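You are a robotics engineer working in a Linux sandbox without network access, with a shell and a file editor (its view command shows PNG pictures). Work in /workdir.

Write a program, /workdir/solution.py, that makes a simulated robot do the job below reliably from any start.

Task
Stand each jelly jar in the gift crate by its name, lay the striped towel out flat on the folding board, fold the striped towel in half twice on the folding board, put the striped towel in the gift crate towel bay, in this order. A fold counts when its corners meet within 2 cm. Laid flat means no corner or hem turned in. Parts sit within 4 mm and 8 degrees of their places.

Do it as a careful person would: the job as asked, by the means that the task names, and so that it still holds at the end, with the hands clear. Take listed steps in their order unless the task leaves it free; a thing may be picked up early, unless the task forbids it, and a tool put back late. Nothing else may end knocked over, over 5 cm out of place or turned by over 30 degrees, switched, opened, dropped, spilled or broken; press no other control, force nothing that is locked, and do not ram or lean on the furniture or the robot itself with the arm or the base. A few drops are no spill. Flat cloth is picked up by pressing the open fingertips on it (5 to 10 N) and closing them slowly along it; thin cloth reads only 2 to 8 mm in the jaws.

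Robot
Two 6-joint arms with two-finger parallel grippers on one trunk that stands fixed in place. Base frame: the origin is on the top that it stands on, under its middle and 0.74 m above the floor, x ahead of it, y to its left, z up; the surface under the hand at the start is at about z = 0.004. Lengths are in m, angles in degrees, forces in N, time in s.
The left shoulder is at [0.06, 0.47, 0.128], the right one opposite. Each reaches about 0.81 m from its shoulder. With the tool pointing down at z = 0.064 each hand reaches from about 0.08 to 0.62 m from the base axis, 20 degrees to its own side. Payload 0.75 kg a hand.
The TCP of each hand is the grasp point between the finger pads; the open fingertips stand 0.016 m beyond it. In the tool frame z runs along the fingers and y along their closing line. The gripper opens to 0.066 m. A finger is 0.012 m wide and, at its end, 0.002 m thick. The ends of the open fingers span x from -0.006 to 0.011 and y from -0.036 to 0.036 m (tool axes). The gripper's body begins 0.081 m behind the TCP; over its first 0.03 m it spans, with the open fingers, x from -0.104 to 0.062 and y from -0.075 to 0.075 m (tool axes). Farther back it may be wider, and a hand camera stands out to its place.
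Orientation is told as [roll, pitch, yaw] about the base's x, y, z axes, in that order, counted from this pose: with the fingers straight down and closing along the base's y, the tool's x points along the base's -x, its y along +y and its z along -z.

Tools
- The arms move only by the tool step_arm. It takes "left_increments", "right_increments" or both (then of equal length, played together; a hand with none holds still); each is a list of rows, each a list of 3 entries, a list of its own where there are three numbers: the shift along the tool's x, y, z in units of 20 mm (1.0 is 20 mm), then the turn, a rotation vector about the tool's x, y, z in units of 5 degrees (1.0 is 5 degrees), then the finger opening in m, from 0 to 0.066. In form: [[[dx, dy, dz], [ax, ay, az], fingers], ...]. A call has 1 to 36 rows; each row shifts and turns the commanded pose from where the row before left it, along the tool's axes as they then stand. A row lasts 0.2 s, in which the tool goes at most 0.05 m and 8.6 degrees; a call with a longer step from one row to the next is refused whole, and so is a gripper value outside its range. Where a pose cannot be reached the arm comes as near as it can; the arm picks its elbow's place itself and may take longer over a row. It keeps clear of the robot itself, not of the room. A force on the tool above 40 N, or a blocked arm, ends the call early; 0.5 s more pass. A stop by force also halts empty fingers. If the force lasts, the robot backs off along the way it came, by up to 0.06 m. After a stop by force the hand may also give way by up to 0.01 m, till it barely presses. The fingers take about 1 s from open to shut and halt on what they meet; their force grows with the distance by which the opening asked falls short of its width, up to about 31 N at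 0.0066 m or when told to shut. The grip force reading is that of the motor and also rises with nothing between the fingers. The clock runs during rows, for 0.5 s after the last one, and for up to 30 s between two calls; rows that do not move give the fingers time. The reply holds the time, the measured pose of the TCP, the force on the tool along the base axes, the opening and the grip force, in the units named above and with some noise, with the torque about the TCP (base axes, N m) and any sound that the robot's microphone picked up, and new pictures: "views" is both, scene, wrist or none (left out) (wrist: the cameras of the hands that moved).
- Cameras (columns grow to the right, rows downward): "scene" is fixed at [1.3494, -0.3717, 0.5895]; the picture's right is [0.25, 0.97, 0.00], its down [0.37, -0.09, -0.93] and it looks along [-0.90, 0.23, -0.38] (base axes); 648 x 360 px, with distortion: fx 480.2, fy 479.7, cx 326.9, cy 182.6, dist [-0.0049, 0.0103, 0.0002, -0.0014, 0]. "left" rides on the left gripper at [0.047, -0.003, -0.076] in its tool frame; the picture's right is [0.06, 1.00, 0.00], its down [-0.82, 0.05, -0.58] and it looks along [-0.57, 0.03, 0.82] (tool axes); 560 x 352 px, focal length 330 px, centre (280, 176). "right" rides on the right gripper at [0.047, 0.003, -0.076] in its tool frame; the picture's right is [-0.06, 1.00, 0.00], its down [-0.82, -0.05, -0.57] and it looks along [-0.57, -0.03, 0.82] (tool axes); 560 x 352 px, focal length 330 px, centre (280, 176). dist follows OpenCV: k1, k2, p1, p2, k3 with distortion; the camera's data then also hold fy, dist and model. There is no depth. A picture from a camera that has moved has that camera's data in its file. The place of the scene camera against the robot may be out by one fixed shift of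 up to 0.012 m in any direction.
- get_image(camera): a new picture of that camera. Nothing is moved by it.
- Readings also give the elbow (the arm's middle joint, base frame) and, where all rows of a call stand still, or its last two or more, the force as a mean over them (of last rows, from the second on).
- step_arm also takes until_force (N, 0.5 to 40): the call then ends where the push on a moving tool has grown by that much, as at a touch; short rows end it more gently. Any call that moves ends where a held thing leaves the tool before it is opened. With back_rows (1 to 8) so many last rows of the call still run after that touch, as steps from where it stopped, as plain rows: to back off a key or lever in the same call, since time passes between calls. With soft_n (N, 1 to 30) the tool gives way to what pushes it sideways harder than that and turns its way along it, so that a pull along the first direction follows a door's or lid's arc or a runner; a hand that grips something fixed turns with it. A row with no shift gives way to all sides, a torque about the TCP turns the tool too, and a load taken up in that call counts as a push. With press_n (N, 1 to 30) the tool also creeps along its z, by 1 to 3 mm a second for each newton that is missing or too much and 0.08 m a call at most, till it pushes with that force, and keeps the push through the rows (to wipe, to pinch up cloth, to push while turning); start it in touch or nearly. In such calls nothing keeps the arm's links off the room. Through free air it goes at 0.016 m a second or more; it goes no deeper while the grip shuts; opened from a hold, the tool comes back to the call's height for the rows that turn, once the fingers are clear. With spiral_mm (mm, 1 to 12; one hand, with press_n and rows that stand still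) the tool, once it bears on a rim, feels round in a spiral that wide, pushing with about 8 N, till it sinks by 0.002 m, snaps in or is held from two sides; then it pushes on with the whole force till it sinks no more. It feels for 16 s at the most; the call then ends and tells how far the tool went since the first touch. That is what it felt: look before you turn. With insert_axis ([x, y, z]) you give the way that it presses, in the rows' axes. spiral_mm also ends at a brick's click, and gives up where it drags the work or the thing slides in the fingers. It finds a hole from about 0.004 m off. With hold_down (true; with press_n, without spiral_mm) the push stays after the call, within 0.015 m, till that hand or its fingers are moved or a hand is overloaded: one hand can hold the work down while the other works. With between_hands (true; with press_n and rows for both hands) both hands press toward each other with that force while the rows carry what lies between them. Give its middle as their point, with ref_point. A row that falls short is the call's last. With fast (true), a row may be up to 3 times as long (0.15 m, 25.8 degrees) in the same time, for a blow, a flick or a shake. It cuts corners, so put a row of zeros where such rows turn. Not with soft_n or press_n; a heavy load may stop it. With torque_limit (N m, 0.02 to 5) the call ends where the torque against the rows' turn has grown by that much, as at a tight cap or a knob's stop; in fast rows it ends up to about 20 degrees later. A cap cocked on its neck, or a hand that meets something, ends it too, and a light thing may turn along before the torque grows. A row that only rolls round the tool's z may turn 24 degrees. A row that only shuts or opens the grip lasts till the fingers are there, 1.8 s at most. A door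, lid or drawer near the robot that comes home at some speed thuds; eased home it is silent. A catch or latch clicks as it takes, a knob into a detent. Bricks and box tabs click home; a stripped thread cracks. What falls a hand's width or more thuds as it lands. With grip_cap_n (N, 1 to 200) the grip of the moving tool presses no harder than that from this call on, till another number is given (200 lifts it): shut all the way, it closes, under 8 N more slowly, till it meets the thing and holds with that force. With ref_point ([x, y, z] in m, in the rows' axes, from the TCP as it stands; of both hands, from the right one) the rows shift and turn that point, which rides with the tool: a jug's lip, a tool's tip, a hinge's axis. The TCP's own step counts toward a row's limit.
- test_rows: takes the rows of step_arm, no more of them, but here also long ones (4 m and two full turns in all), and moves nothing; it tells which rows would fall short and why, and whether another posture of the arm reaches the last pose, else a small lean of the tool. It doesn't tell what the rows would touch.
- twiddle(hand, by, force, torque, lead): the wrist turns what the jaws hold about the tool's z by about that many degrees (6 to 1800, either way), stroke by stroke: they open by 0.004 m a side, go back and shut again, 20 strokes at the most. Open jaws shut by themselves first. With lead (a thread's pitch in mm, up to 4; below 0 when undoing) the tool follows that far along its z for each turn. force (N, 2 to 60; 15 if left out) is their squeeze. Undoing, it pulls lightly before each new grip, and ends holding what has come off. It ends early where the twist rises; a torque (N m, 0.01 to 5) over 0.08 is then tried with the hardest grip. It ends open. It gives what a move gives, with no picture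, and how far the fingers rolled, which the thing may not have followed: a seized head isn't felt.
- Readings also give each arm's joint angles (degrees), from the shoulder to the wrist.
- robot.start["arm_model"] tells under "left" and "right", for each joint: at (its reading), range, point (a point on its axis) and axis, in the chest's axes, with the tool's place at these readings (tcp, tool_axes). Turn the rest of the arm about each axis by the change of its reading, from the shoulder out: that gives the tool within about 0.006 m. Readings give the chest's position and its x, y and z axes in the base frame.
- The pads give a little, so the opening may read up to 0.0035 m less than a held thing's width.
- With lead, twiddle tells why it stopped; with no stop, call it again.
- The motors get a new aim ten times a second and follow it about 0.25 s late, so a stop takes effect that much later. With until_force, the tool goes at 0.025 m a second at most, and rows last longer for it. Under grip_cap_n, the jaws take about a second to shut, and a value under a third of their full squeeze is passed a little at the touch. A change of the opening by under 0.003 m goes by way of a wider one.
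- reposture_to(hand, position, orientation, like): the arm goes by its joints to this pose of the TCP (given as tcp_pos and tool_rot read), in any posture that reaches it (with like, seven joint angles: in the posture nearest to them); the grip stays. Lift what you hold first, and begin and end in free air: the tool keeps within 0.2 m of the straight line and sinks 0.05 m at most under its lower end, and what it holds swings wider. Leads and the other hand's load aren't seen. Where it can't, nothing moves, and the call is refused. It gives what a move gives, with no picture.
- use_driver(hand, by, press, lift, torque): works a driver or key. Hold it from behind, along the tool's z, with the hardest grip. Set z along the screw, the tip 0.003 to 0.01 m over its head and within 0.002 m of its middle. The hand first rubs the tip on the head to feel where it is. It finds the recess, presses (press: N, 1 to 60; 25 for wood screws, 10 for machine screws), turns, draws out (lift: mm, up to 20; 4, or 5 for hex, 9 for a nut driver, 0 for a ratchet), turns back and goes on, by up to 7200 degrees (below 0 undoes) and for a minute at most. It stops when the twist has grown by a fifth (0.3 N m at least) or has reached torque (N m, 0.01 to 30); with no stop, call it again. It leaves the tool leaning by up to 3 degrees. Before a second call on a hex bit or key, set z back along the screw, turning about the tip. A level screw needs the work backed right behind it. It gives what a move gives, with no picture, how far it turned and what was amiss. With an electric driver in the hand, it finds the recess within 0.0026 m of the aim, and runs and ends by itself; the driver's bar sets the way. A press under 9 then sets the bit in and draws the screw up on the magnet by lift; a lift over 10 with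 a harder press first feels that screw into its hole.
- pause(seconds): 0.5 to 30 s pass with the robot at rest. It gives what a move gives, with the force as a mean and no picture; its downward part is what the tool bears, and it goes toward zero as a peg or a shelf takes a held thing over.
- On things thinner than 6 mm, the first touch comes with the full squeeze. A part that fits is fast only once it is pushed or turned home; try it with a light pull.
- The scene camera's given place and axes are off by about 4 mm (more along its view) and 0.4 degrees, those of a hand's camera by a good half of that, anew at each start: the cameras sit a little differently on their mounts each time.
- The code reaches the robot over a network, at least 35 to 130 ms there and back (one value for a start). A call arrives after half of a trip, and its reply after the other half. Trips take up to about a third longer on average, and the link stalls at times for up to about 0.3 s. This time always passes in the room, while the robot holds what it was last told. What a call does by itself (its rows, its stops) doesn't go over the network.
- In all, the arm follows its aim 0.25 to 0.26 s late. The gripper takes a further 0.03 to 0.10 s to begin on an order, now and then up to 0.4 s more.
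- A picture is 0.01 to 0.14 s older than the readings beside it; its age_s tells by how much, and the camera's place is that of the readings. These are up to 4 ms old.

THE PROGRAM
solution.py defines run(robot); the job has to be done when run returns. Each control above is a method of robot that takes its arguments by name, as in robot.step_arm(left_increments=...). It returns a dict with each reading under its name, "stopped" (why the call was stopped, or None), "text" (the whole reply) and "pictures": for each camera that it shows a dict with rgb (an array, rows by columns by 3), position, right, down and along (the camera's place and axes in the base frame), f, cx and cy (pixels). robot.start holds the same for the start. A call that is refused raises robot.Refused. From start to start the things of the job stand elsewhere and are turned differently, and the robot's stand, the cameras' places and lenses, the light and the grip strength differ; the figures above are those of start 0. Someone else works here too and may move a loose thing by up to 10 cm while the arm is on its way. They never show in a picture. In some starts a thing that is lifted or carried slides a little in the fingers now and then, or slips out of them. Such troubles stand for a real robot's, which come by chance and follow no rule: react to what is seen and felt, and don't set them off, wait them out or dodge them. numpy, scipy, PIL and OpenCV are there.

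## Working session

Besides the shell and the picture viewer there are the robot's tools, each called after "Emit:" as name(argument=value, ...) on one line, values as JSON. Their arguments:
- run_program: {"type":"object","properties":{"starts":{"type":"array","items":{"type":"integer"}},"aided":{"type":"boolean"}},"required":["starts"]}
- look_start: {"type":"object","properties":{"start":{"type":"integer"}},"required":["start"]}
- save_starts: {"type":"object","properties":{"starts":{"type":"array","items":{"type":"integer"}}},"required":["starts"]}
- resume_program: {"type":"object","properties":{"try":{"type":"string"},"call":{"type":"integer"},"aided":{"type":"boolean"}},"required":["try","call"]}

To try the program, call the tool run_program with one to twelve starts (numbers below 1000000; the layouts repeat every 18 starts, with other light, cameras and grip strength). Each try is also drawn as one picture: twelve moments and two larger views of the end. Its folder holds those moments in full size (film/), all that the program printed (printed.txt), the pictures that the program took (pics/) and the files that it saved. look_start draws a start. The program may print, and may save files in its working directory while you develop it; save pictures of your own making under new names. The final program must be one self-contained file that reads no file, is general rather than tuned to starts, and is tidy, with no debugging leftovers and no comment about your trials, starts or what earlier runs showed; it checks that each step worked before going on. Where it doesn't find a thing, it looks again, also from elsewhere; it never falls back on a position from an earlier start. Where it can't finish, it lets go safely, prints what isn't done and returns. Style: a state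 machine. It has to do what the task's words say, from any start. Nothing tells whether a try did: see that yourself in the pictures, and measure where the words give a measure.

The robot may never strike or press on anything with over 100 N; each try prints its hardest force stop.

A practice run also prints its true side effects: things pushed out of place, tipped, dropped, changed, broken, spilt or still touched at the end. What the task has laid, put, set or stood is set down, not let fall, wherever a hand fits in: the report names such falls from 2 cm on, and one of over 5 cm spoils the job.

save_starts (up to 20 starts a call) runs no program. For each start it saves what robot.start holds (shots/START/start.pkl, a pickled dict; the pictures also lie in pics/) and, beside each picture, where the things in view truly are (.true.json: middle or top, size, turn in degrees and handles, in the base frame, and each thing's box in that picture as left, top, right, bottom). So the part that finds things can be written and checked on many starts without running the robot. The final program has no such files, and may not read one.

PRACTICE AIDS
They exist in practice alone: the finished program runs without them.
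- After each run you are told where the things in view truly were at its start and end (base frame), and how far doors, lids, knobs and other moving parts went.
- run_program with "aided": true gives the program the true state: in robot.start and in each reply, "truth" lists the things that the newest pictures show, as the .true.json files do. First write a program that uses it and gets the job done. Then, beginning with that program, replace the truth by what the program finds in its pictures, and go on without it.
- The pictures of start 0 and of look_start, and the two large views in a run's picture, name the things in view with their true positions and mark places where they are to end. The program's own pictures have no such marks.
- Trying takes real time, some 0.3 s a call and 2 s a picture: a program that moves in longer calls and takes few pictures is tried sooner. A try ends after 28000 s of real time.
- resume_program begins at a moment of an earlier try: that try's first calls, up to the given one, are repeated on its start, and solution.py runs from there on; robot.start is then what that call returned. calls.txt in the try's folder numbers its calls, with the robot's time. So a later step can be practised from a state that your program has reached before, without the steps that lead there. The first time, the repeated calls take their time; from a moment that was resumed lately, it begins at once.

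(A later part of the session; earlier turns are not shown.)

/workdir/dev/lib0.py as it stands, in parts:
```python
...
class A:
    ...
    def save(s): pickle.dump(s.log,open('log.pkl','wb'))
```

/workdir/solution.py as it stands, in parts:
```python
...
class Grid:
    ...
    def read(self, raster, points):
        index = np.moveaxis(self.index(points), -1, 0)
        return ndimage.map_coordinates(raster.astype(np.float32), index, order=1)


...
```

```bash
cd /workdir/runs; python - <<'E'
import numpy as np
C={101:[[0.264,0.251,0.007],[0.266,0.257,0.008],[0.263,0.253,0.009],[0.262,0.255,0.015]],
103:[[0.26,0.241,0.02],[0.265,0.243,0.015],[0.266,0.247,0.029],[0.278,0.23,0.011]],
106:[[0.262,0.243,0.011],[0.257,0.238,0.01],[0.264,0.236,0.008],[0.261,0.227,0.009]],
108:[[0.271,0.313,0.008],[0.271,0.306,0.007],[0.273,0.312,0.016],[0.266,0.304,0.009]],
109:[[0.26,0.292,0.026],[0.259,0.288,0.025],[0.26,0.289,0.014],[0.26,0.287,0.012]],
110:[[0.263,0.207,0.017],[0.268,0.208,0.014],[0.271,0.209,0.013],[0.27,0.207,0.011]],
111:[[0.262,0.216,0.007],[0.27,0.246,0.007],[0.26,0.242,0.017],[0.282,0.23,0.017]]}
for k,c in C.items():
    c=np.array(c); print(k,round(1e3*np.linalg.norm(c[:,None]-c,axis=2).max()))
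E
ls 078_start100/pics | grep png | sed -n '10,60p' | tr '\n' ' '; grep -n "def find_lid" -B14 -A42 ../solution.py; sed -n 1,3p 078_start110/calls.txt; grep -ci "stop\|left the" 078*/calls.txt
```

```text
101 9
103 28
106 16
108 13
109 15
110 9
111 31
018_right.png 022_left.png 025_left.png 027_left.png 030_left.png 033_left.png 036_left.png 039_left.png 043_left.png 051_left.png 057_left.png 062_left.png 065_left.png 069_left.png 072_left.png 082_left.png 087_left.png 092_left.png 095_left.png 099_left.png 102_left.png 114_left.png 118_left.png 121_left.png 128_left.png 134_left.png 138_left.png 142_left.png 145_left.png 148_left.png 155_left.png 161_left.png 165_left.png 170_left.png 175_left.png 180_left.png 184_left.png 188_left.png 190_left.png 192_left.png 195_left.png 197_left.png 199_left.png 202_left.png 204_left.png 206_right.png 210_left.png 212_left.png 214_left.png 217_left.png 220_right.png 609-    ways = toward(np.arange(0, 360, 4)).T
610-    circle = np.array([*centre[:2], radius])
611-    for search in (0.006, 0.003, 0.0015):
612-        radii = circle[2] + np.arange(-search, search, 0.0001)
613-        pixels = view.project(at_height(circle[:2] + ways[:, None] * radii[:, None], centre[2]))
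614-        slopes = ndimage.gaussian_filter1d(level(view.colours(pixels)), 3, axis=1, order=1, mode="nearest")
615-        edge = ways @ circle[:2] + radii[slopes.argmax(axis=1)]
616-        fit = least_squares(lambda x: np.append(ways @ x[:2] + x[2] - edge, x[2] - radius), circle, loss="cauchy",
617-                            f_scale=search / 8, x_scale=0.001)
618-        circle = fit.x
619-    pixel = length(view.at - centre) / view.focal[0]
620-    return Circle(np.array([*circle[:2], centre[2]]), circle[2], np.mean(abs(fit.fun) < 0.0003 + 0.5 * pixel))
621-
622-
623:def find_lid(view, flavour, near, within):
624-    """This flavour's lid within some distance of a point, at that point's height. None if it is not seen."""
625-    grid = Grid(near, within + 0.03, 0.002)
626-    above = view.from_above(grid, near[2])
627-    score = lid_score(above, flavour, grid.cell)
628-    steep = unit(view.at - at_height(grid.points(), near[2]))[..., 2] > 0.55
629-    score *= steep & (length(grid.points() - near[:2]) < within)
630-    if score.max() < 0.3:
631-        return None
632-    centre = at_height(grid.place(np.unravel_index(score.argmax(), score.shape)), near[2])
633-    colours = above[length(grid.points() - centre[:2]) < 0.016]
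634-    own = np.median(colours[colours[:, 2] <= np.median(colours[:, 2])], axis=0)
635-    lid = fit_circle(view, centre, LID_RADIUS, lambda rgb: np.log(40 + length(rgb - own)))
636-    return lid if lid.support > 0.45 and abs(lid.radius / LID_RADIUS - 1) < 0.2 else None
637-
638-
639-def find_hole(view, near):
640-    """The crate's hole within a centimetre or two of this place. None if it is not seen."""
641-    grid = Grid(near, 0.05, 0.001)
642-    score = hole_score(view.from_above(grid, HOLE_PLATE), grid.cell) * (length(grid.points() - near[:2]) < 0.02)
643-    centre = at_height(grid.place(np.unravel_index(score.argmax(), score.shape)), HOLE_PLATE)
644-    hole = fit_circle(view, centre, HOLE_RADIUS, lambda rgb: np.log(20 + rgb.mean(axis=-1)))
645-    return hole if hole.support > 0.45 and abs(hole.radius / HOLE_RADIUS - 1) < 0.15 and score.max() > 0.1 else None
646-
647-
648-def find_crate(view, near, within):
649-    """The crate by its row of holes, empty or not, and their labels. Gives how well they fit, and its frame."""
650-    grid = Grid(near, within + 0.13, 0.0025)
651-    plate, lids = view.from_above(grid, HOLE_PLATE), view.from_above(grid, CRATE_FLOOR + JAR_HEIGHT)
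652-    slots = np.max([hole_score(plate, grid.cell)] + [lid_score(lids, flavour, grid.cell) for flavour in HUES], axis=0)
653-    labels = around(np.any([tint(plate, flavour) > 0.35 for flavour in HUES if flavour != "peach"], axis=0), 3)
654-    best = (0.0, None)
655-    for yaw in range(0, 360, 2):
656-        offsets = Frame(np.zeros(2), yaw).place(np.array([HOLES, LABELS]) - HOLES.mean(axis=0)) / grid.cell
657-        holes = np.mean([np.sqrt(shifted(slots, offset)) for offset in offsets[0]], axis=0)
658-        total = holes * (1 + sum(shifted(labels, offset) for offset in offsets[1])) / 3
659-        if total.max() > best[0]:
660-            middle = grid.place(np.unravel_index(total.argmax(), total.shape))
661-            best = (total.max(), Frame(Frame(middle, yaw).place(-HOLES.mean(axis=0)), wrap(yaw)))
662-    return best
663-
664-
665-def read_labels(view, crate):
1 2.4 s step_arm
2 4.5 s step_arm
3 4.6 s get_image
078_start100/calls.txt:0
078_start101/calls.txt:0
078_start102/calls.txt:0
078_start103/calls.txt:0
078_start104/calls.txt:0
078_start105/calls.txt:0
078_start106/calls.txt:0
078_start107/calls.txt:0
078_start108/calls.txt:0
078_start109/calls.txt:0
078_start110/calls.txt:0
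078_start111/calls.txt:0
```

View /workdir/runs/078_start110/film.png

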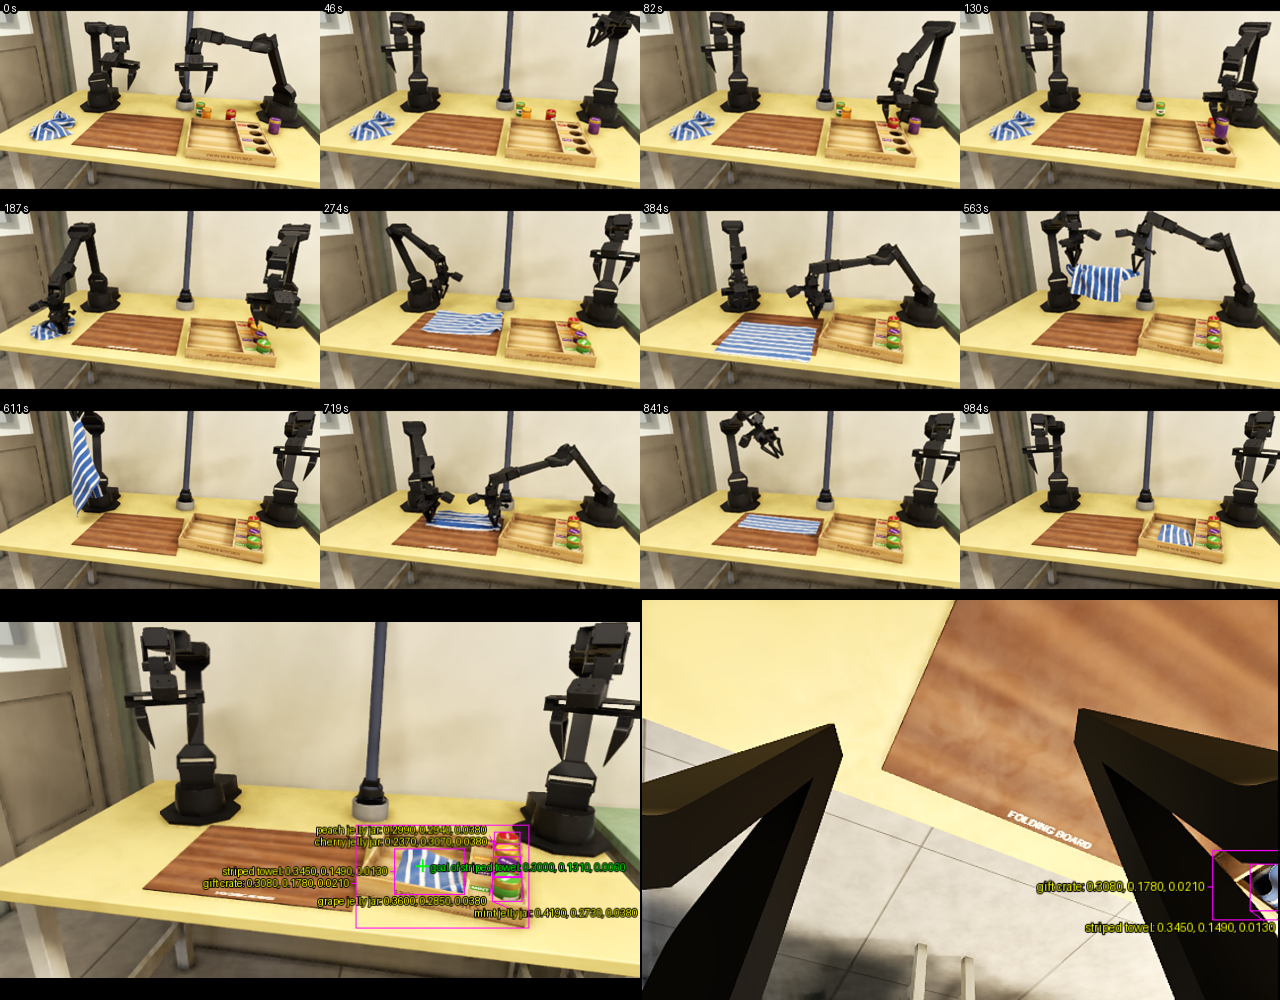

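```bash
cd /workdir; grep -n "TIME_LIMIT" solution.py; python -c "import ast;ast.parse(open('solution.py').read());print('ok')"; wc -l solution.py; grep -nE "open\(|imwrite|truth|pickle|np\.save|np\.load" solution.py | head
```

```text
1757:    TIME_LIMIT = 1650       # s, after which the towel is spread no more
1815:        return self.rig.time > self.TIME_LIMIT - self.ROUND
1911:        if worn_out and fallback == state or step == 1 and job.rig.time > job.TIME_LIMIT:
ok
1920 solution.py
```

```bash
cd /workdir; sed -n 1750,1920p solution.py; grep -n "def stands" -A45 solution.py; grep -n "def find_lid" -A60 solution.py
```

```text
    STEPS = ("stand the jars in the crate", "lay the towel flat", "fold the towel twice", "put the towel in the bay")
    STATES = {"survey": State(0, 3, "survey"), "jars": State(0, 24, "jars"), "spread": State(1, 60, "take_out"),
              "fold_lengthwise": State(2, 1, "spread"), "check_strip": State(2, 8, "spread"),
              "fold_across": State(2, 7, "spread"), "stow": State(3, 2, "take_out"), "pat": State(3, 2, "take_out"),
              "check": State(3, 3, "take_out"), "take_out": State(1, 8, "take_out")}
    CORNER_FLAW = 0.0075    # the most that the outline may show where the four corners meet
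    TIME_LIMIT = 1650       # s, after which the towel is spread no more
    ROUND = 250             # s, about the least that it takes to spread it anew

    def __init__(self, robot):
        self.rig = Rig(robot)
        self.board = self.jar_work = self.cloth = self.spreader = self.folder = None
        self.likely = None      # where to look for the towel first
        self.box = None         # the rectangle round the towel, flat or folded
        self.entered = Counter()

    def survey(self):
        """Find the board, and calibrate both arms on it."""
        rig = self.rig
        for arm in rig.arms:
            rig.park(arm)
        views = [rig.look()]
        board = find_board(views[0]) or find_board(rig.look(rig.right))
        if board is None:
            raise Trouble("the folding board is not seen")
        plans = {rig.left: [(-105, 0, 0.35, 0.1), (-75, 15, 0.35, 0), (-60, 0, 0.42, 0.1)],
                 rig.right: [(-15, -25, 0.35, 0), (90, 15, 0.35, -0.05), (150, -35, 0.35, -0.05)]}
        for arm, plan in plans.items():
            rig.make_way(arm)
            for yaw, lean, distance, aside in plan:
                rig.travel(arm, arm.viewpoint(at_height(board.place([0, aside]), BOARD_TOP), yaw, lean, distance))
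                views.append(rig.look(arm))
            arm.fingers = finger_mask(views[-len(plan):])
        self.board, agreeing = calibrate(rig, views, board)
        if np.median(agreeing) < 40:
            raise Trouble("the board's edges are not seen clearly")
        self.jar_work, self.cloth = Jars(rig, self.board), Cloth(rig, self.board)
        self.spreader, self.folder = Spreader(self.cloth), Folder(self.cloth)
        self.likely = self.board.place([0.05, -0.29])
        return "jars"

    def jars(self):
        """Stand one more jar in the crate."""
        work = self.jar_work
        if work.crate is None:
            work.survey_crate()
        if work.to_do:
            work.search()
            work.move_one()
        return "jars" if work.to_do else "check" if self.entered["check"] else "spread"

    def spread(self):
        """Handle the towel once, unless it is seen to lie flat on the board."""
        outline = self.cloth.find(self.likely)
        self.likely = self.board.centre
        self.box = self.spreader.handle(outline)
        if self.box is None:
            return "spread"
        self.entered.clear()
        return "fold_lengthwise"

    @property
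    def last_round(self):
        """Whether too little time is left to spread and fold the towel anew."""
        return self.rig.time > self.TIME_LIMIT - self.ROUND

    @property
    def slack(self):
        return 0.008 if self.last_round else 0

    def measure(self, outline, shape, slack):
        """Keep the folded towel's rectangle. Tells whether it has this shape."""
        self.box = Rectangle(outline) if outline.area > 0.012 else None
        return bool(self.box) and shape.fits(self.box, slack)

    def redo(self, state, why):
        size = "" if self.box is None else " (%.3f by %.3f m)" % tuple(self.box.size)
        print(f"Starting over with the towel at {self.rig.time:.0f} s: {why}{size}")
        return state

    def fold_lengthwise(self):
        """Make the first fold."""
        self.likely = np.array([0.26, self.box.frame.centre[1]])
        return "check_strip" if self.folder.fold_lengthwise(self.box) else self.redo("spread", "a hand lost it")

    def check_strip(self):
        """See that the towel lies folded in half, with no layer standing out."""
        self.rig.make_way(self.rig.right)
        outline = self.cloth.overview(self.likely, distance=0.42, z=STRIP.height)
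        return "fold_across" if self.measure(outline, STRIP, self.slack) else self.redo("spread", "the first fold is uneven")

    def fold_across(self):
        """Make the second fold, once the strip's end stands out over the rim."""
        if self.folder.draw_to_rim(self.box):
            self.likely = np.array([self.box.frame.centre[0], self.board.centre[1] - 0.035])
            return "check_strip"
        if not self.folder.fold_across(self.box):
            return "check_strip"
        self.likely = self.box.frame.place([0, TOWEL[1] / 4])
        return "stow"

    def stow(self):
        """See that the corners meet, and carry the pack to the bay."""
        self.rig.make_way(self.rig.right)
        outline = self.cloth.overview(self.likely, distance=0.3, z=PACK.height)
        if not (self.measure(outline, PACK, self.slack)
                and self.box.gaps[self.box.corner(FAR_LEFT)] < self.CORNER_FLAW + self.slack):
            return self.redo("spread", "the second fold is uneven")
        self.likely = self.box.frame.centre
        self.rig.make_way(self.rig.left)
        if not self.folder.lift(self.box):
            self.cloth.put_down([self.rig.left])
            return "stow"
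        return "pat" if self.folder.stow(self.jar_work.crate) else self.redo("take_out", "the hand lost it")

    def in_bay(self):
        return self.cloth.overview(self.jar_work.crate.place(BAY), self.rig.left, 0.3, (0,), z=PACK.height)

    def pat(self):
        """Smooth the pack in the bay."""
        if not self.measure(self.in_bay(), ANY_PACK, 0):
            return self.redo("take_out", "it came undone in the bay")
        self.folder.pat(self.box)
        return "check"

    def take_out(self):
        """Bring a towel that does not lie well in the bay back to the board."""
        outline, crate = self.in_bay(), self.jar_work.crate
        if (abs(crate.local(outline.points)) < CRATE_HALF).all(axis=1).sum() < 300:
            return "spread"
        self.folder.take_out(outline, crate)
        return "take_out"

    def check(self):
        """See that the towel lies folded in its bay and that all jars still stand."""
        if not (self.measure(self.in_bay(), LIFTED_PACK, 0) and self.box.notch(NEAR_LEFT) < self.CORNER_FLAW):
            if not self.last_round:
                return self.redo("take_out", "it lies unevenly in the bay")
            print("Not done: the towel lies in the bay, but its corners are not seen to meet")
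        self.jar_work.survey_crate()
        return "jars" if self.jar_work.to_do else "done"

    def free_hands(self):
        """Set down whatever is held, and take the hands out of the way."""
        for arm in self.rig.arms:
            if self.jar_work and self.jar_work.holds(arm):
                self.jar_work.set_down(arm)
        if self.cloth:
            self.cloth.put_down(self.rig.arms)
        for arm in sorted(self.rig.arms, key=lambda arm: -arm.side * arm.goal.at[1]):
            self.rig.go(arm, Goal(at_height(arm.goal.at, max(arm.goal.at[2], 0.12))))
            self.rig.park(arm)


def run(robot):
    job, state = Job(robot), "survey"
    while state != "done":
        step, most, fallback = job.STATES[state]
        job.entered[state] += 1
        worn_out = job.entered[state] > most
        if worn_out and fallback == state or step == 1 and job.rig.time > job.TIME_LIMIT:
            print("Giving up. Not done:", "; ".join(job.STEPS[step:]))
            break
        try:
            state = fallback if worn_out else getattr(job, state)()
        except (Trouble, robot.Refused, ValueError, IndexError) as trouble:     # the last two: nothing found in a picture
            print(f"Trouble in {state}: {trouble}")
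            job.free_hands()
            state = fallback
    job.free_hands()
726:    def stands(self, view, flavour):
727-        """Whether the view shows this jar standing in its hole."""
728-        seat = at_height(self.crate.place(HOLES[self.holes[flavour]]), CRATE_FLOOR + JAR_HEIGHT)
729-        lid = find_lid(view, flavour, seat, 0.02)
730-        return bool(lid) and length(lid.at - seat) < 0.012 and abs(lid.radius / LID_RADIUS - 1) < 0.09
731-
732-    def search(self):
733-        """Look from one place after another until every jar that is still to do has been seen."""
734-        left, right = self.rig.arms
735-        beside = self.crate.centre[1] + 0.2
736-        lookouts = [(arm, at, arm.bearing(at) + np.array([0, 30, -30, 60])) for at in self.lost
737-                    for arm in [left if at[1] > -0.03 else right]]
738-        lookouts += [(left, (0.12, 0.25), (-90, -45)), (left, (0.1, 0.08), (-90,)), (left, (0.27, beside), (30, 60, 0)),
739-                     (left, (0.0, 0.22), (-120, -90)), (right, (0.08, -0.1), (90,)), (left, (0.2, 0.12), (-45,)),
740-                     (left, (0.18, 0.36), (-20, 20)), (left, (0.25, 0.66), (60, 30)), (left, (-0.1, 0.15), (-135, -100)),
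741-                     (right, (-0.03, -0.1), (130, 100)), (right, self.board.centre, (90, 45))]
742-        self.lost = []
743-        for arm, target, yaws in lookouts:
744-            if set(self.to_do) <= set(self.places):
745-                return
746-            self.note(self.look_down(arm, target, yaws))
747-
748-    def clearance(self, arm, pose, flavour):
749-        """How much room the open hand has in this pose, at its tightest."""
750-        fingers, body = ((pose.at + points @ pose.axes.T)[:, :2] for points in (self.FINGERS, self.BODY))
751-        gaps = [length(fingers - at[:2]).min() - JAR_RADIUS for other, at in self.places.items() if other != flavour]
752-        if (abs(self.crate.local(pose.at)) > CRATE_HALF).any():
753-            gaps.append((abs(self.crate.local(fingers)) - CRATE_HALF).max(axis=1).min())
754-        return min(*gaps, length(body).min() - 0.022, length(body - arm.shoulder[:2]).min() - 0.06)
755-
756-    def grasps(self, flavour):
757-        """The ways to take a jar, as (cost, flavour, arm, pose). Cheap: upright, with the left hand, with room to spare."""
758-        at = self.places[flavour] - self.GRIP_DEPTH * UP
759-        for arm in self.rig.arms:
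760-            for roll in range(-160, 161, 10):
761-                for lean in (0, 15, -15, 30, -30, 45):
762-                    pose = Pose(at, tool_axes(arm.bearing(at) + roll, lean))
763-                    room = self.clearance(arm, pose, flavour)
764-                    if room > -0.004 and arm.reaches(pose) and arm.reaches(Pose(at + 0.085 * UP, pose.axes)):
765-                        direct = arm is self.rig.left and lean == 0
766-                        cost = abs(roll - 45 * arm.side) / 400 + abs(lean) / 60 - direct + 2 * (room < 0)
767-                        yield cost - 100 * min(room, 0.012), flavour, arm, pose
768-                        break
769-
770-    def see_lid(self, view, flavour, near, within):
771-        """The top of a lid, as far from the camera as its size tells. None if it is not seen."""
623:def find_lid(view, flavour, near, within):
624-    """This flavour's lid within some distance of a point, at that point's height. None if it is not seen."""
625-    grid = Grid(near, within + 0.03, 0.002)
626-    above = view.from_above(grid, near[2])
627-    score = lid_score(above, flavour, grid.cell)
628-    steep = unit(view.at - at_height(grid.points(), near[2]))[..., 2] > 0.55
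629-    score *= steep & (length(grid.points() - near[:2]) < within)
630-    if score.max() < 0.3:
631-        return None
632-    centre = at_height(grid.place(np.unravel_index(score.argmax(), score.shape)), near[2])
633-    colours = above[length(grid.points() - centre[:2]) < 0.016]
634-    own = np.median(colours[colours[:, 2] <= np.median(colours[:, 2])], axis=0)
635-    lid = fit_circle(view, centre, LID_RADIUS, lambda rgb: np.log(40 + length(rgb - own)))
636-    return lid if lid.support > 0.45 and abs(lid.radius / LID_RADIUS - 1) < 0.2 else None
637-
638-
639-def find_hole(view, near):
640-    """The crate's hole within a centimetre or two of this place. None if it is not seen."""
641-    grid = Grid(near, 0.05, 0.001)
642-    score = hole_score(view.from_above(grid, HOLE_PLATE), grid.cell) * (length(grid.points() - near[:2]) < 0.02)
643-    centre = at_height(grid.place(np.unravel_index(score.argmax(), score.shape)), HOLE_PLATE)
644-    hole = fit_circle(view, centre, HOLE_RADIUS, lambda rgb: np.log(20 + rgb.mean(axis=-1)))
645-    return hole if hole.support > 0.45 and abs(hole.radius / HOLE_RADIUS - 1) < 0.15 and score.max() > 0.1 else None
646-
647-
648-def find_crate(view, near, within):
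649-    """The crate by its row of holes, empty or not, and their labels. Gives how well they fit, and its frame."""
650-    grid = Grid(near, within + 0.13, 0.0025)
651-    plate, lids = view.from_above(grid, HOLE_PLATE), view.from_above(grid, CRATE_FLOOR + JAR_HEIGHT)
652-    slots = np.max([hole_score(plate, grid.cell)] + [lid_score(lids, flavour, grid.cell) for flavour in HUES], axis=0)
653-    labels = around(np.any([tint(plate, flavour) > 0.35 for flavour in HUES if flavour != "peach"], axis=0), 3)
654-    best = (0.0, None)
655-    for yaw in range(0, 360, 2):
656-        offsets = Frame(np.zeros(2), yaw).place(np.array([HOLES, LABELS]) - HOLES.mean(axis=0)) / grid.cell
657-        holes = np.mean([np.sqrt(shifted(slots, offset)) for offset in offsets[0]], axis=0)
658-        total = holes * (1 + sum(shifted(labels, offset) for offset in offsets[1])) / 3
659-        if total.max() > best[0]:
660-            middle = grid.place(np.unravel_index(total.argmax(), total.shape))
661-            best = (total.max(), Frame(Frame(middle, yaw).place(-HOLES.mean(axis=0)), wrap(yaw)))
662-    return best
663-
664-
665-def read_labels(view, crate):
666-    """The number of each flavour's hole, by the colours of the labels."""
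667-    patch = Grid((0, 0), (0.005, 0.013), 0.001).points()
668-    colours = [view.colours(view.project(at_height(crate.place(label + patch), HOLE_PLATE))) for label in LABELS]
669-    fits = [[tint(colour, flavour).mean() for colour in colours] for flavour in HUES]
670-    return dict(zip(HUES, linear_sum_assignment(fits, maximize=True)[1]))
671-
672-
673-# ---------------------------------------------------------------- standing the jars in the crate
674-
675-class Jars:
676-    """Takes each jar by its lid and stands it in the hole with its name."""
677-
678-    GRIP_DEPTH = 0.020          # of the fingertips under the top of the lid
679-    CARRY_HEIGHT = 0.082        # of a jar's foot, clear of the other jars
680-    OPENING = 0.062
681-    # Outlines of the open fingers and of the gripper's body, from the fingertips in tool axes.
682-    FINGERS = np.array([[x, y, -0.01] for x in (-0.008, 0.012) for y in (-0.04, -0.03, 0.03, 0.04)])
683-    BODY = np.array([[x, y, z] for x in np.linspace(-0.104, 0.062, 9) for y in np.linspace(-0.075, 0.075, 7)
```

```bash
cd /workdir; head -c 5000 runs/078_start100/printed.txt; ls runs/078_start100/pics | head -80 | tr '\n' ' '
```

```text
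Trouble in jars: no jar of peach is seen standing in reach
Trouble in jars: no jar of peach is seen standing in reach
Trouble in jars: no jar of peach is seen standing in reach
Trouble in jars: no jar of peach is seen standing in reach
Trouble in jars: no jar of peach is seen standing in reach
Trouble in jars: no jar of peach is seen standing in reach
Trouble in jars: no jar of peach is seen standing in reach
Trouble in jars: no jar of peach is seen standing in reach
Trouble in jars: no jar of peach is seen standing in reach
Trouble in jars: no jar of peach is seen standing in reach
Trouble in jars: no jar of peach is seen standing in reach
Trouble in jars: no jar of peach is seen standing in reach
Trouble in jars: no jar of peach is seen standing in reach
Trouble in jars: no jar of peach is seen standing in reach
Trouble in jars: no jar of peach is seen standing in reach
Trouble in jars: no jar of peach is seen standing in reach
Trouble in jars: no jar of peach is seen standing in reach
Giving up. Not done: stand the jars in the crate; lay the towel flat; fold the towel twice; put the towel in the bay
000_left.json 000_left.png 000_right.json 000_right.png 000_scene.json 000_scene.png 003_scene.json 003_scene.png 005_left.json 005_left.png 007_left.json 007_left.png 010_left.json 010_left.png 013_right.json 013_right.png 016_right.json 016_right.png 018_right.json 018_right.png 022_left.json 022_left.png 025_left.json 025_left.png 027_left.json 027_left.png 030_left.json 030_left.png 033_left.json 033_left.png 036_left.json 036_left.png 039_left.json 039_left.png 043_left.json 043_left.png 051_left.json 051_left.png 057_left.json 057_left.png 062_left.json 062_left.png 065_left.json 065_left.png 069_left.json 069_left.png 072_left.json 072_left.png 082_left.json 082_left.png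 087_left.json 087_left.png 092_left.json 092_left.png 095_left.json 095_left.png 099_left.json 099_left.png 102_left.json 102_left.png 114_left.json 114_left.png 118_left.json 118_left.png 121_left.json 121_left.png 128_left.json 128_left.png 134_left.json 134_left.png 138_left.json 138_left.png 142_left.json 142_left.png 145_left.json 145_left.png 148_left.json 148_left.png 155_left.json 155_left.png 
```

```bash
cd /workdir; sed -n 684,731p solution.py; sed -n 770,900p solution.py; sed -n 1,140p runs/078_start100/calls.txt | cut -c1-110 | grep -n -i "image" | tr '\n' ';'
```

```text
                     for z in (-0.097, -0.127)])

    def __init__(self, rig, board):
        self.rig, self.board = rig, board
        self.crate, self.holes = None, {}       # the crate's frame; flavour -> number of its hole
        self.to_do = list(HUES)
        self.places = {}                        # flavour -> top of the lid, as last seen
        self.lost = []                          # places where a jar was and is no more
        self.foot, self.stem = None, None       # the held jar's foot from the fingertips, and its axis, in tool axes

    def look_down(self, arm, target, yaws, distance=0.42):
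        pose = arm.vantage(at_height(target, 0.05), distance, yaws)
        self.rig.make_way(arm)
        self.rig.travel(arm, pose, OPEN)
        return self.rig.look(arm)

    def note(self, view):
        """Keep the places of the lids that this view shows clearly."""
        middle = at_height(view.on_level(view.middle, JAR_HEIGHT), JAR_HEIGHT)
        for flavour in self.to_do:
            lid = find_lid(view, flavour, middle, 0.3)
            if lid and lid.support > 0.85 and 0.9 < lid.radius / LID_RADIUS < 1.15:
                self.places[flavour] = lid.at

    def survey_crate(self):
        """Find the crate beside the board, read its labels and see which jars stand by theirs."""
        left = self.rig.left
        for spot in ([0.03, 0.44], [0.03, 0.56], [-0.07, 0.44], [0.03, 0.32]):
            target = self.crate.place([0, 0.06]) if self.crate else self.board.place(spot)
            view = self.look_down(left, target, (0, -30, 30))
            fit, self.crate = find_crate(view, target, 0.13)
            if fit > 0.25:
                self.note(view)
                view = self.look_down(left, self.crate.place([0, 0.1]), (self.crate.yaw,), 0.3)
                fit, self.crate = find_crate(view, self.crate.place([0, 0.1]), 0.03)
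            if fit > 0.25:
                self.holes = read_labels(view, self.crate)
                self.to_do = [flavour for flavour in HUES if not self.stands(view, flavour)]
                return
            self.crate = None
        raise Trouble("the crate is nowhere to be seen")

    def stands(self, view, flavour):
        """Whether the view shows this jar standing in its hole."""
        seat = at_height(self.crate.place(HOLES[self.holes[flavour]]), CRATE_FLOOR + JAR_HEIGHT)
        lid = find_lid(view, flavour, seat, 0.02)
        return bool(lid) and length(lid.at - seat) < 0.012 and abs(lid.radius / LID_RADIUS - 1) < 0.09

    def see_lid(self, view, flavour, near, within):
        """The top of a lid, as far from the camera as its size tells. None if it is not seen."""
        lid = find_lid(view, flavour, near, within)
        return lid and view.at + (lid.at - view.at) * LID_RADIUS / lid.radius

    def approach(self, flavour, arm, pose):
        """Close in on the jar under the camera's eye. Tells whether it is still there, with room for the fingers."""
        rig, top = self.rig, self.places.pop(flavour)
        rig.make_way(arm)
        rig.travel(arm, Pose(pose.at - 0.08 * pose.axes[:, 2], pose.axes), self.OPENING)
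        rig.settle([arm], 0.003, 1)
        for within in (0.02, 0.008):
            view = rig.look(arm)
            seen = self.see_lid(view, flavour, top, 0.04)
            if seen is None:
                self.lost.append(top)
                return False
            for other in set(self.to_do) - {flavour}:
                lid = find_lid(view, other, top, 0.09)
                if lid and lid.support > 0.85:
                    self.places[other] = lid.at
            self.places[flavour], grasp = seen, Pose(seen - self.GRIP_DEPTH * UP, pose.axes)
            if length(seen - top) > within or self.clearance(arm, grasp, flavour) < -0.006:
                return False
            top = seen
            rig.go(arm, Goal(grasp.at - 0.032 * pose.axes[:, 2]), speed=0.1)
            rig.settle([arm], 0.002, 1)
        return True

    def pick(self, flavour, arm):
        """Grip the jar under the hand and lift it. Tells whether it is in the hand."""
        rig, top = self.rig, self.places.pop(flavour)
        if not rig.go(arm, Goal(top - self.GRIP_DEPTH * UP), speed=0.04, until_force=14):
            rig.settle([arm], 0.002, 1)
            rig.go(arm, Goal(opening=SHUT), rest=2)
        self.foot, self.stem = (top - JAR_HEIGHT * UP - arm.pose.at) @ arm.pose.axes, UP @ arm.pose.axes
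        if self.holds(arm):
            self.carry(arm, at_height(top, self.CARRY_HEIGHT), speed=0.1)
        return self.holds(arm)

    @staticmethod
    def holds(arm):
        return arm.opening == SHUT and abs(arm.width - 2 * JAR_RADIUS) < 0.006

    def holding(self, arm, foot, yaw=None):
        """The pose in which the held jar stands upright with its foot at this place."""
        axes = arm.goal.axes if yaw is None else turn(2, yaw - yaw_and_lean(arm.goal.axes)[0]) @ arm.goal.axes
        axes = spin(np.degrees(np.cross(axes @ self.stem, UP))) @ axes
        return Pose(foot - axes @ self.foot, axes)

    def carry(self, arm, foot, **options):
        return self.rig.go(arm, self.holding(arm, foot), **options)

    def foot_at(self, arm):
        return arm.pose.at + arm.pose.axes @ self.foot

    def look_at_held(self, arm, flavour):
        """Correct the held jar's place in the hand from a new picture, and return the picture."""
        view = self.rig.look(arm)
        stem = JAR_HEIGHT * arm.pose.axes @ self.stem
        top = self.see_lid(view, flavour, self.foot_at(arm) + stem, 0.02)
        if top is not None:
            self.foot = (top - stem - arm.pose.at) @ arm.pose.axes
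        return view

    def let_go(self, arm):
        self.rig.go(arm, Goal(opening=self.OPENING - 0.004), rest=1)
        back = arm.goal.at - 0.035 * arm.goal.axes[:, 2]
        self.rig.go(arm, Goal(back), Goal(at_height(back, max(back[2], 0.125))), speed=0.12)

    def bring(self, arm, end, yaw):
        """Carry the held jar in an arc round the shoulder to above a place, turning the hand to this yaw."""
        start, shoulder = self.foot_at(arm)[:2], arm.shoulder[:2]
        first = arm.bearing(start), length(start - shoulder), arm.roll(start, yaw_and_lean(arm.goal.axes)[0])
        last = arm.bearing(end), length(end[:2] - shoulder), arm.roll(end, yaw)
        self.rig.go(arm, *(self.holding(arm, at_height(shoulder + reach * toward(bearing), self.CARRY_HEIGHT), bearing + roll)
                           for bearing, reach, roll in np.linspace(first, last, 4)[1:]))
        return self.holds(arm)

    def set_aside(self, flavour, arm):
        """Stand the held jar on a free spot between the arms, where the left hand can take it upright."""
        spots = at_height([[0.2, -0.025], [0.265, -0.018]], BOARD_TOP)
        at = max(spots, key=lambda spot: min([0.08] + [length((spot - top)[:2]) for top in self.places.values()]))
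        self.carry(arm, at_height(self.foot_at(arm), self.CARRY_HEIGHT), speed=0.1)
        if self.bring(arm, at, arm.bearing(at)):
            self.look_at_held(arm, flavour)
            self.rig.close_in({arm: [self.holding(arm, at + z * UP) for z in (0.03, 0.012)]})
            self.carry(arm, at_height(at, -0.003), speed=0.025, until_force=8)
            self.places[flavour] = at + JAR_HEIGHT * UP

    def set_down(self, arm):
        """Lower the held jar where it is until it touches, and let go."""
        self.carry(arm, at_height(self.foot_at(arm), -0.003), speed=0.025, until_force=8)
        self.let_go(arm)
        self.lost.append(arm.goal.at)

    def insert(self, flavour):
        """Lower the jar that the left hand holds into its hole. Tells whether it went down to the floor."""
        rig, arm = self.rig, self.rig.left
        place = HOLES[self.holes[flavour]]
        for aside in ([-0.002, -0.08], [-0.012, -0.1]):
            if not self.bring(arm, self.crate.place(place + aside), self.crate.yaw):
                return False
            hole = find_hole(self.look_at_held(arm, flavour), self.crate.place(place))
            if hole:
                break
        else:
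            return False
        for _ in range(3):
            self.carry(arm, at_height(hole.at, self.CARRY_HEIGHT), speed=0.15)
            rig.close_in({arm: [self.holding(arm, hole.at + z * UP) for z in (0.032, 0.024, 0.018)]})
            self.look_at_held(arm, flavour)
            rig.close_in({arm: [self.holding(arm, hole.at + z * UP) for z in (0.012, 0.007)]})
            self.carry(arm, at_height(hole.at, CRATE_FLOOR - 0.002), speed=0.025, until_force=10)
            if CRATE_FLOOR + 0.005 < self.foot_at(arm)[2] < HOLE_PLATE - 0.008:
                rig.go(arm, Goal(), least_rows=6, press_n=5, insert_axis=(-UP @ arm.aim.axes).tolist())
            self.look_at_held(arm, flavour)
            if not self.holds(arm) or self.foot_at(arm)[2] < CRATE_FLOOR + 0.012:
                return self.holds(arm)
        return False

    def move_one(self):
        """Take the jar that is easiest to take to its hole, or to the board if it can only be taken askew."""
        grasps = [grasp for flavour in self.to_do if flavour in self.places for grasp in self.grasps(flavour)]
        if not grasps:
            raise Trouble("no jar of " + ", ".join(self.to_do) + " is seen standing in reach")
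        _, flavour, arm, pose = min(grasps, key=lambda grasp: grasp[0])
        if not self.approach(flavour, arm, pose):
            return
        direct = self.pick(flavour, arm) and arm is self.rig.left and pose.axes[2, 2] < -0.99
        inserted = direct and self.insert(flavour)
3:3 4.3 s get_image;5:5 7.3 s get_image;7:7 9.3 s get_image;9:9 10.9 s get_image;12:12 15.7 s get_image;14:14 19.7 s get_image;16:16 22.5 s get_image;19:19 29.7 s get_image;21:21 32.7 s get_image;23:23 35.3 s get_image;25:25 37.9 s get_image;27:27 43.4 s get_image;29:29 49.6 s get_image;32:32 53.4 s get_image;35:35 55.5 s get_image;42:42 64.5 s get_image;47:47 68.1 s get_image;51:51 72.2 s get_image;54:54 74.9 s get_image;57:57 77.4 s get_image;60:60 79.3 s get_image;68:68 88.8 s get_image;73:73 92.3 s get_image;77:77 96.2 s get_image;80:80 98.7 s get_image;83:83 101.9 s get_image;86:86 103.9 s get_image;96:96 116.9 s get_image;99:99 120.4 s get_image;102:102 122.4 s get_image;108:108 131.0 s get_image;113:113 134.6 s get_image;117:117 138.7 s get_image;120:120 141.3 s get_image;123:123 145.4 s get_image;126:126 147.3 s get_image;132:132 155.2 s get_image;137:137 158.7 s get_image;
```

```bash
cd /workdir; python - <<'E'
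from PIL import Image, ImageDraw
import glob
fs=sorted(glob.glob('runs/078_start100/pics/*_left.png'))
fs=[f for f in fs if 22<=int(f.split('/')[-1][:3])<=160][:30]
W,H=336,211
im=Image.new('RGB',(W*5,H*6))
for i,f in enumerate(fs):
    t=Image.open(f).resize((W,H)); ImageDraw.Draw(t).text((3,3),f.split('/')[-1][:3],fill=(255,0,0)); im.paste(t,((i%5)*W,(i//5)*H))
im.save('/tmp/p100.png')
E
```

```text
(no output)
```

View /tmp/p100.png

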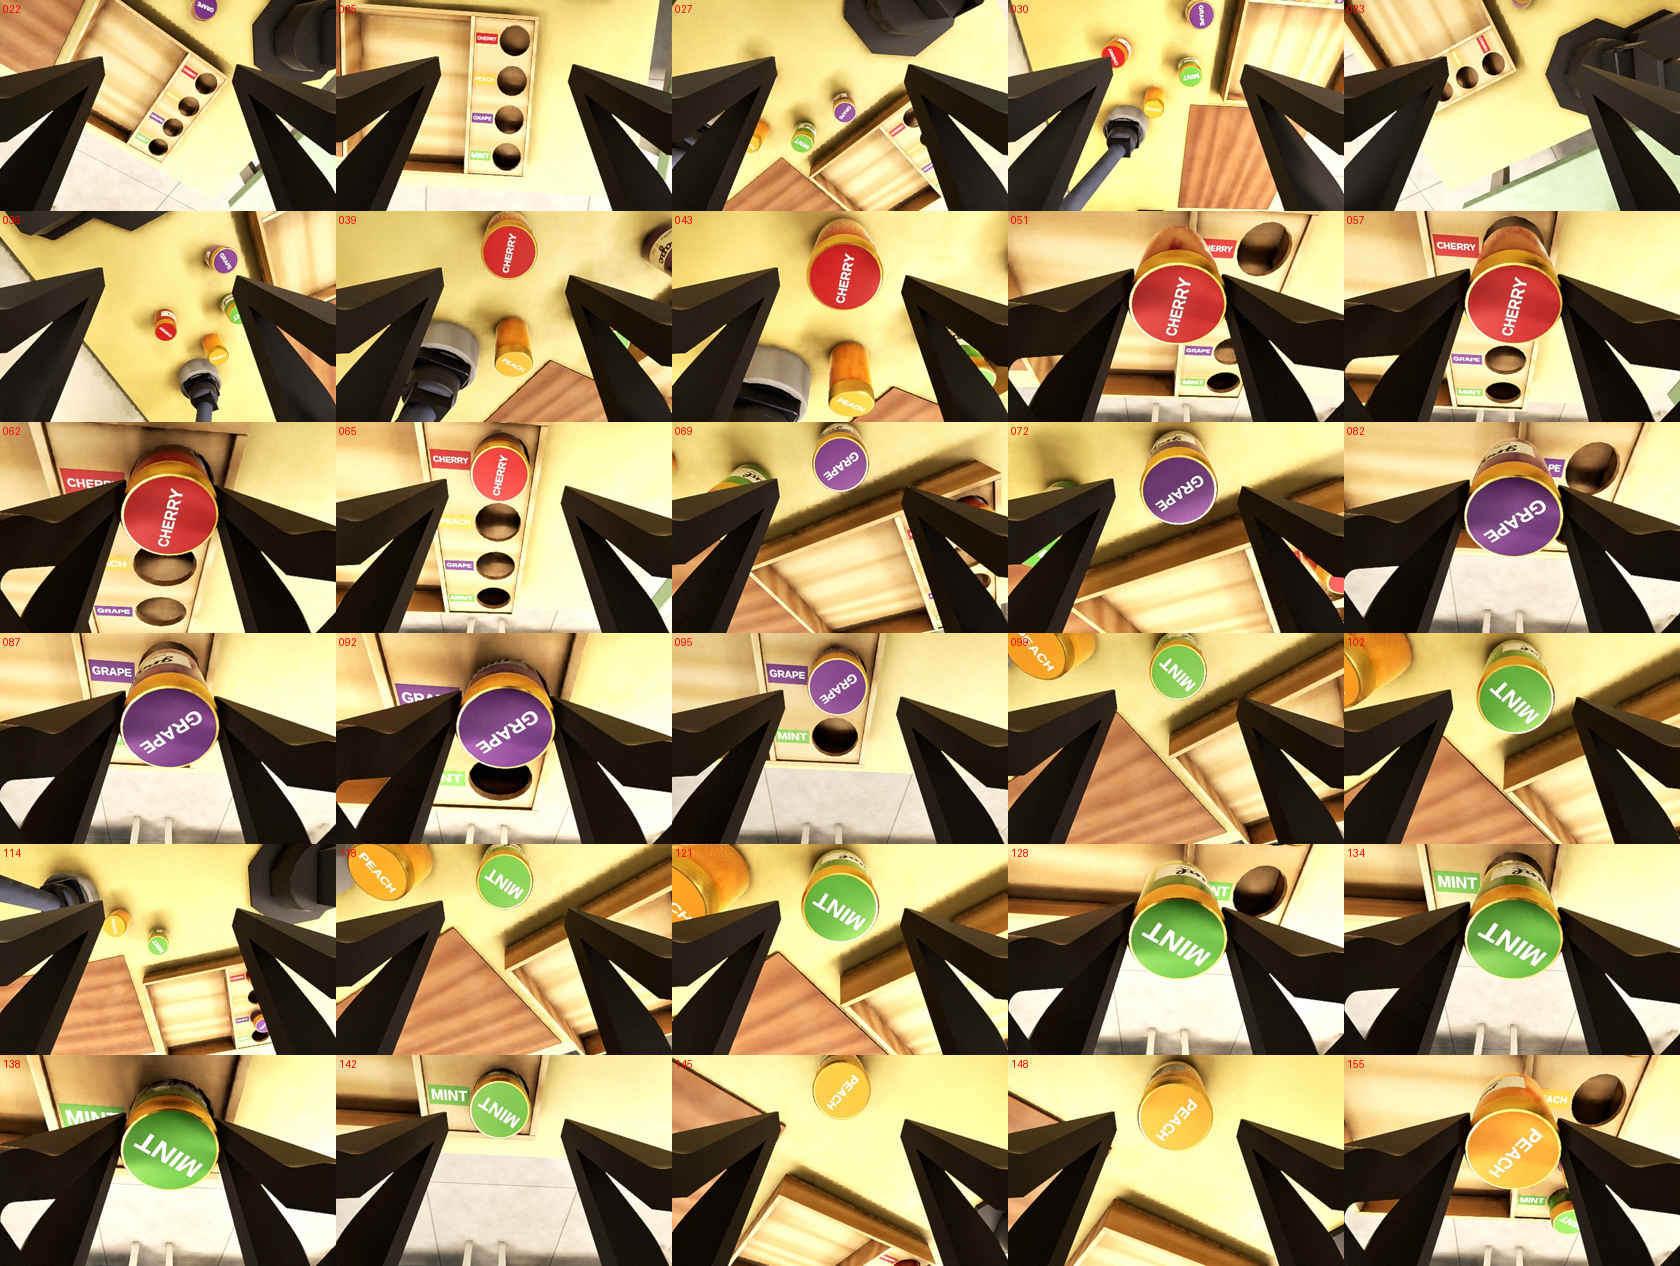

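```bash
cd /workdir; sed -n 900,915p solution.py; grep -n "def tint" -B8 -A14 solution.py; grep -n "def lid_score" -A14 solution.py; grep -n "^class View" -A30 solution.py; grep -n "^HUES" -A2 solution.py; python - <<'E'
from PIL import Image, ImageDraw
import glob
fs=sorted(glob.glob('runs/078_start100/pics/*_left.png'))
fs=[f for f in fs if 158<=int(f.split('/')[-1][:-9])<=260][:12]
print(fs)
W,H=420,264
im=Image.new('RGB',(W*4,H*3))
for i,f in enumerate(fs):
    t=Image.open(f).resize((W,H)); ImageDraw.Draw(t).text((3,3),f.split('/')[-1][:3],fill=(255,0,0)); im.paste(t,((i%4)*W,(i//4)*H))
im.save('/tmp/p100.png')
E
cat runs/078_start100/pics/155_left.json
```

```text
        inserted = direct and self.insert(flavour)
        if self.holds(arm) and not inserted:
            self.set_aside(flavour, arm)
        self.let_go(arm)
        if inserted and self.stands(self.rig.look(arm), flavour):
            self.to_do.remove(flavour)
            return
        if flavour not in self.places:
            self.lost.append(arm.goal.at)
        if direct:
            self.survey_crate()


# ---------------------------------------------------------------- seeing the towel

# A point of the outline that sticks out. `flaw` tells in degrees how far it is from a true corner of the
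572-    return cv2.warpAffine(np.float32(raster), np.array([[1, 0, -cells[1]], [0, 1, -cells[0]]], float), raster.shape[1::-1])
573-
574-
575-def on_ring(raster, radius):
576-    """Twelve readings of a raster on a ring round each cell."""
577-    return np.array([shifted(raster, radius * toward(angle)) for angle in range(0, 360, 30)])
578-
579-
580:def tint(rgb, flavour):
581-    """How strongly each cell has this flavour's colour, from 0 to 1."""
582-    hue, saturation, brightness = hsv(rgb)
583-    middle, spread, _ = HUES[flavour]
584-    return saturation * (abs(wrap(hue - middle)) < spread) * (brightness > 0.15)
585-
586-
587-def lid_score(above, flavour, cell):
588-    """Near 1 at the middle of a disc that is evenly of this flavour's colour and has white lettering on it."""
589-    plain = cv2.morphologyEx(above, cv2.MORPH_OPEN, disc(round(0.004 / cell)))
590-    inside, outside = on_ring(plain, 0.015 / cell), on_ring(plain, 0.026 / cell)
591-    own = np.median(inside, axis=0)
592-    uneven = np.sort(length(inside - own), axis=0)[-2]
593-    contrast = np.sort(length(outside - own), axis=0)[3]
594-    lettering = around((above - plain)[..., 2], 0.012 / cell) / np.maximum(255 - own[..., 2], 1)
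587:def lid_score(above, flavour, cell):
588-    """Near 1 at the middle of a disc that is evenly of this flavour's colour and has white lettering on it."""
589-    plain = cv2.morphologyEx(above, cv2.MORPH_OPEN, disc(round(0.004 / cell)))
590-    inside, outside = on_ring(plain, 0.015 / cell), on_ring(plain, 0.026 / cell)
591-    own = np.median(inside, axis=0)
592-    uneven = np.sort(length(inside - own), axis=0)[-2]
593-    contrast = np.sort(length(outside - own), axis=0)[3]
594-    lettering = around((above - plain)[..., 2], 0.012 / cell) / np.maximum(255 - own[..., 2], 1)
595-    return (np.clip(1 + (tint(own, flavour) - HUES[flavour][2]) / 0.15, 0, 1) * np.minimum(lettering / 0.07, 1)
596-            * contrast / (contrast + 2 * uneven + 5))
597-
598-
599-def hole_score(above, cell):
600-    """Near 1 at the middle of a dark disc that has light wood all round it."""
601-    brightness = around(above.mean(axis=-1), 0.002 / cell) + 1
123:class View:
124-    """A picture with the camera that took it. `axes` holds right, down and along as columns."""
125-
126-    def __init__(self, picture):
127-        self.rgb = np.asarray(picture["rgb"], np.uint8)
128-        self.at = np.array(picture["position"], float)
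129-        axes = np.array([picture["right"], picture["down"], picture["along"]], float).T
130-        self.axes = Rotation.from_matrix(axes).as_matrix()
131-        self.focal = np.array([picture["f"], picture.get("fy", picture["f"])], float)
132-        self.middle = np.array([picture["cx"], picture["cy"]], float) - 0.5
133-        self.distortion = np.array(picture.get("dist", np.zeros(5)), float)
134-
135-    def project(self, points):
136-        """Pixels (column, row) of points; far outside the picture for points behind the camera."""
137-        seen = (np.asarray(points) - self.at) @ self.axes
138-        depth = np.maximum(seen[..., 2], 1e-6)
139-        x, y = np.clip(seen[..., 0] / depth, -2, 2), np.clip(seen[..., 1] / depth, -2, 2)
140-        k1, k2, p1, p2, k3 = self.distortion
141-        r2 = np.minimum(x * x + y * y, 1.0)
142-        radial = 1 + r2 * (k1 + r2 * (k2 + r2 * k3))
143-        bent = np.stack([x * radial + 2 * p1 * x * y + p2 * (r2 + 2 * x * x),
144-                         y * radial + p1 * (r2 + 2 * y * y) + 2 * p2 * x * y], axis=-1)
145-        return np.where(seen[..., 2:] > 0.005, bent * self.focal + self.middle, -1e4)
146-
147-    def sights(self, pixels):
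148-        """Directions of pixels in the camera's own axes."""
149-        flat = (np.asarray(pixels, float) - self.middle) / self.focal
150-        if self.distortion.any() and flat.size:
151-            flat = cv2.undistortPoints(flat.reshape(-1, 1, 2), np.eye(3), self.distortion).reshape(flat.shape)
152-        return at_height(flat, 1.0)
153-
559:HUES = {"cherry": (355, 17, 0.5), "peach": (36, 10, 0.54), "grape": (290, 45, 0.35), "mint": (110, 35, 0.4)}
560-
561-Circle = namedtuple("Circle", "at radius support")
['runs/078_start100/pics/161_left.png', 'runs/078_start100/pics/165_left.png', 'runs/078_start100/pics/170_left.png', 'runs/078_start100/pics/175_left.png', 'runs/078_start100/pics/180_left.png', 'runs/078_start100/pics/184_left.png', 'runs/078_start100/pics/188_left.png', 'runs/078_start100/pics/190_left.png', 'runs/078_start100/pics/192_left.png', 'runs/078_start100/pics/195_left.png', 'runs/078_start100/pics/197_left.png', 'runs/078_start100/pics/199_left.png']
{"position": [0.2632, 0.2789, 0.2106], "right": [0.0223, 0.9993, 0.0316], "down": [0.8295, -0.0361, 0.5573], "along": [0.558, 0.0138, -0.8298], "f": 329.5, "cx": 280.0, "cy": 176.0, "age_s": 0.029}
```

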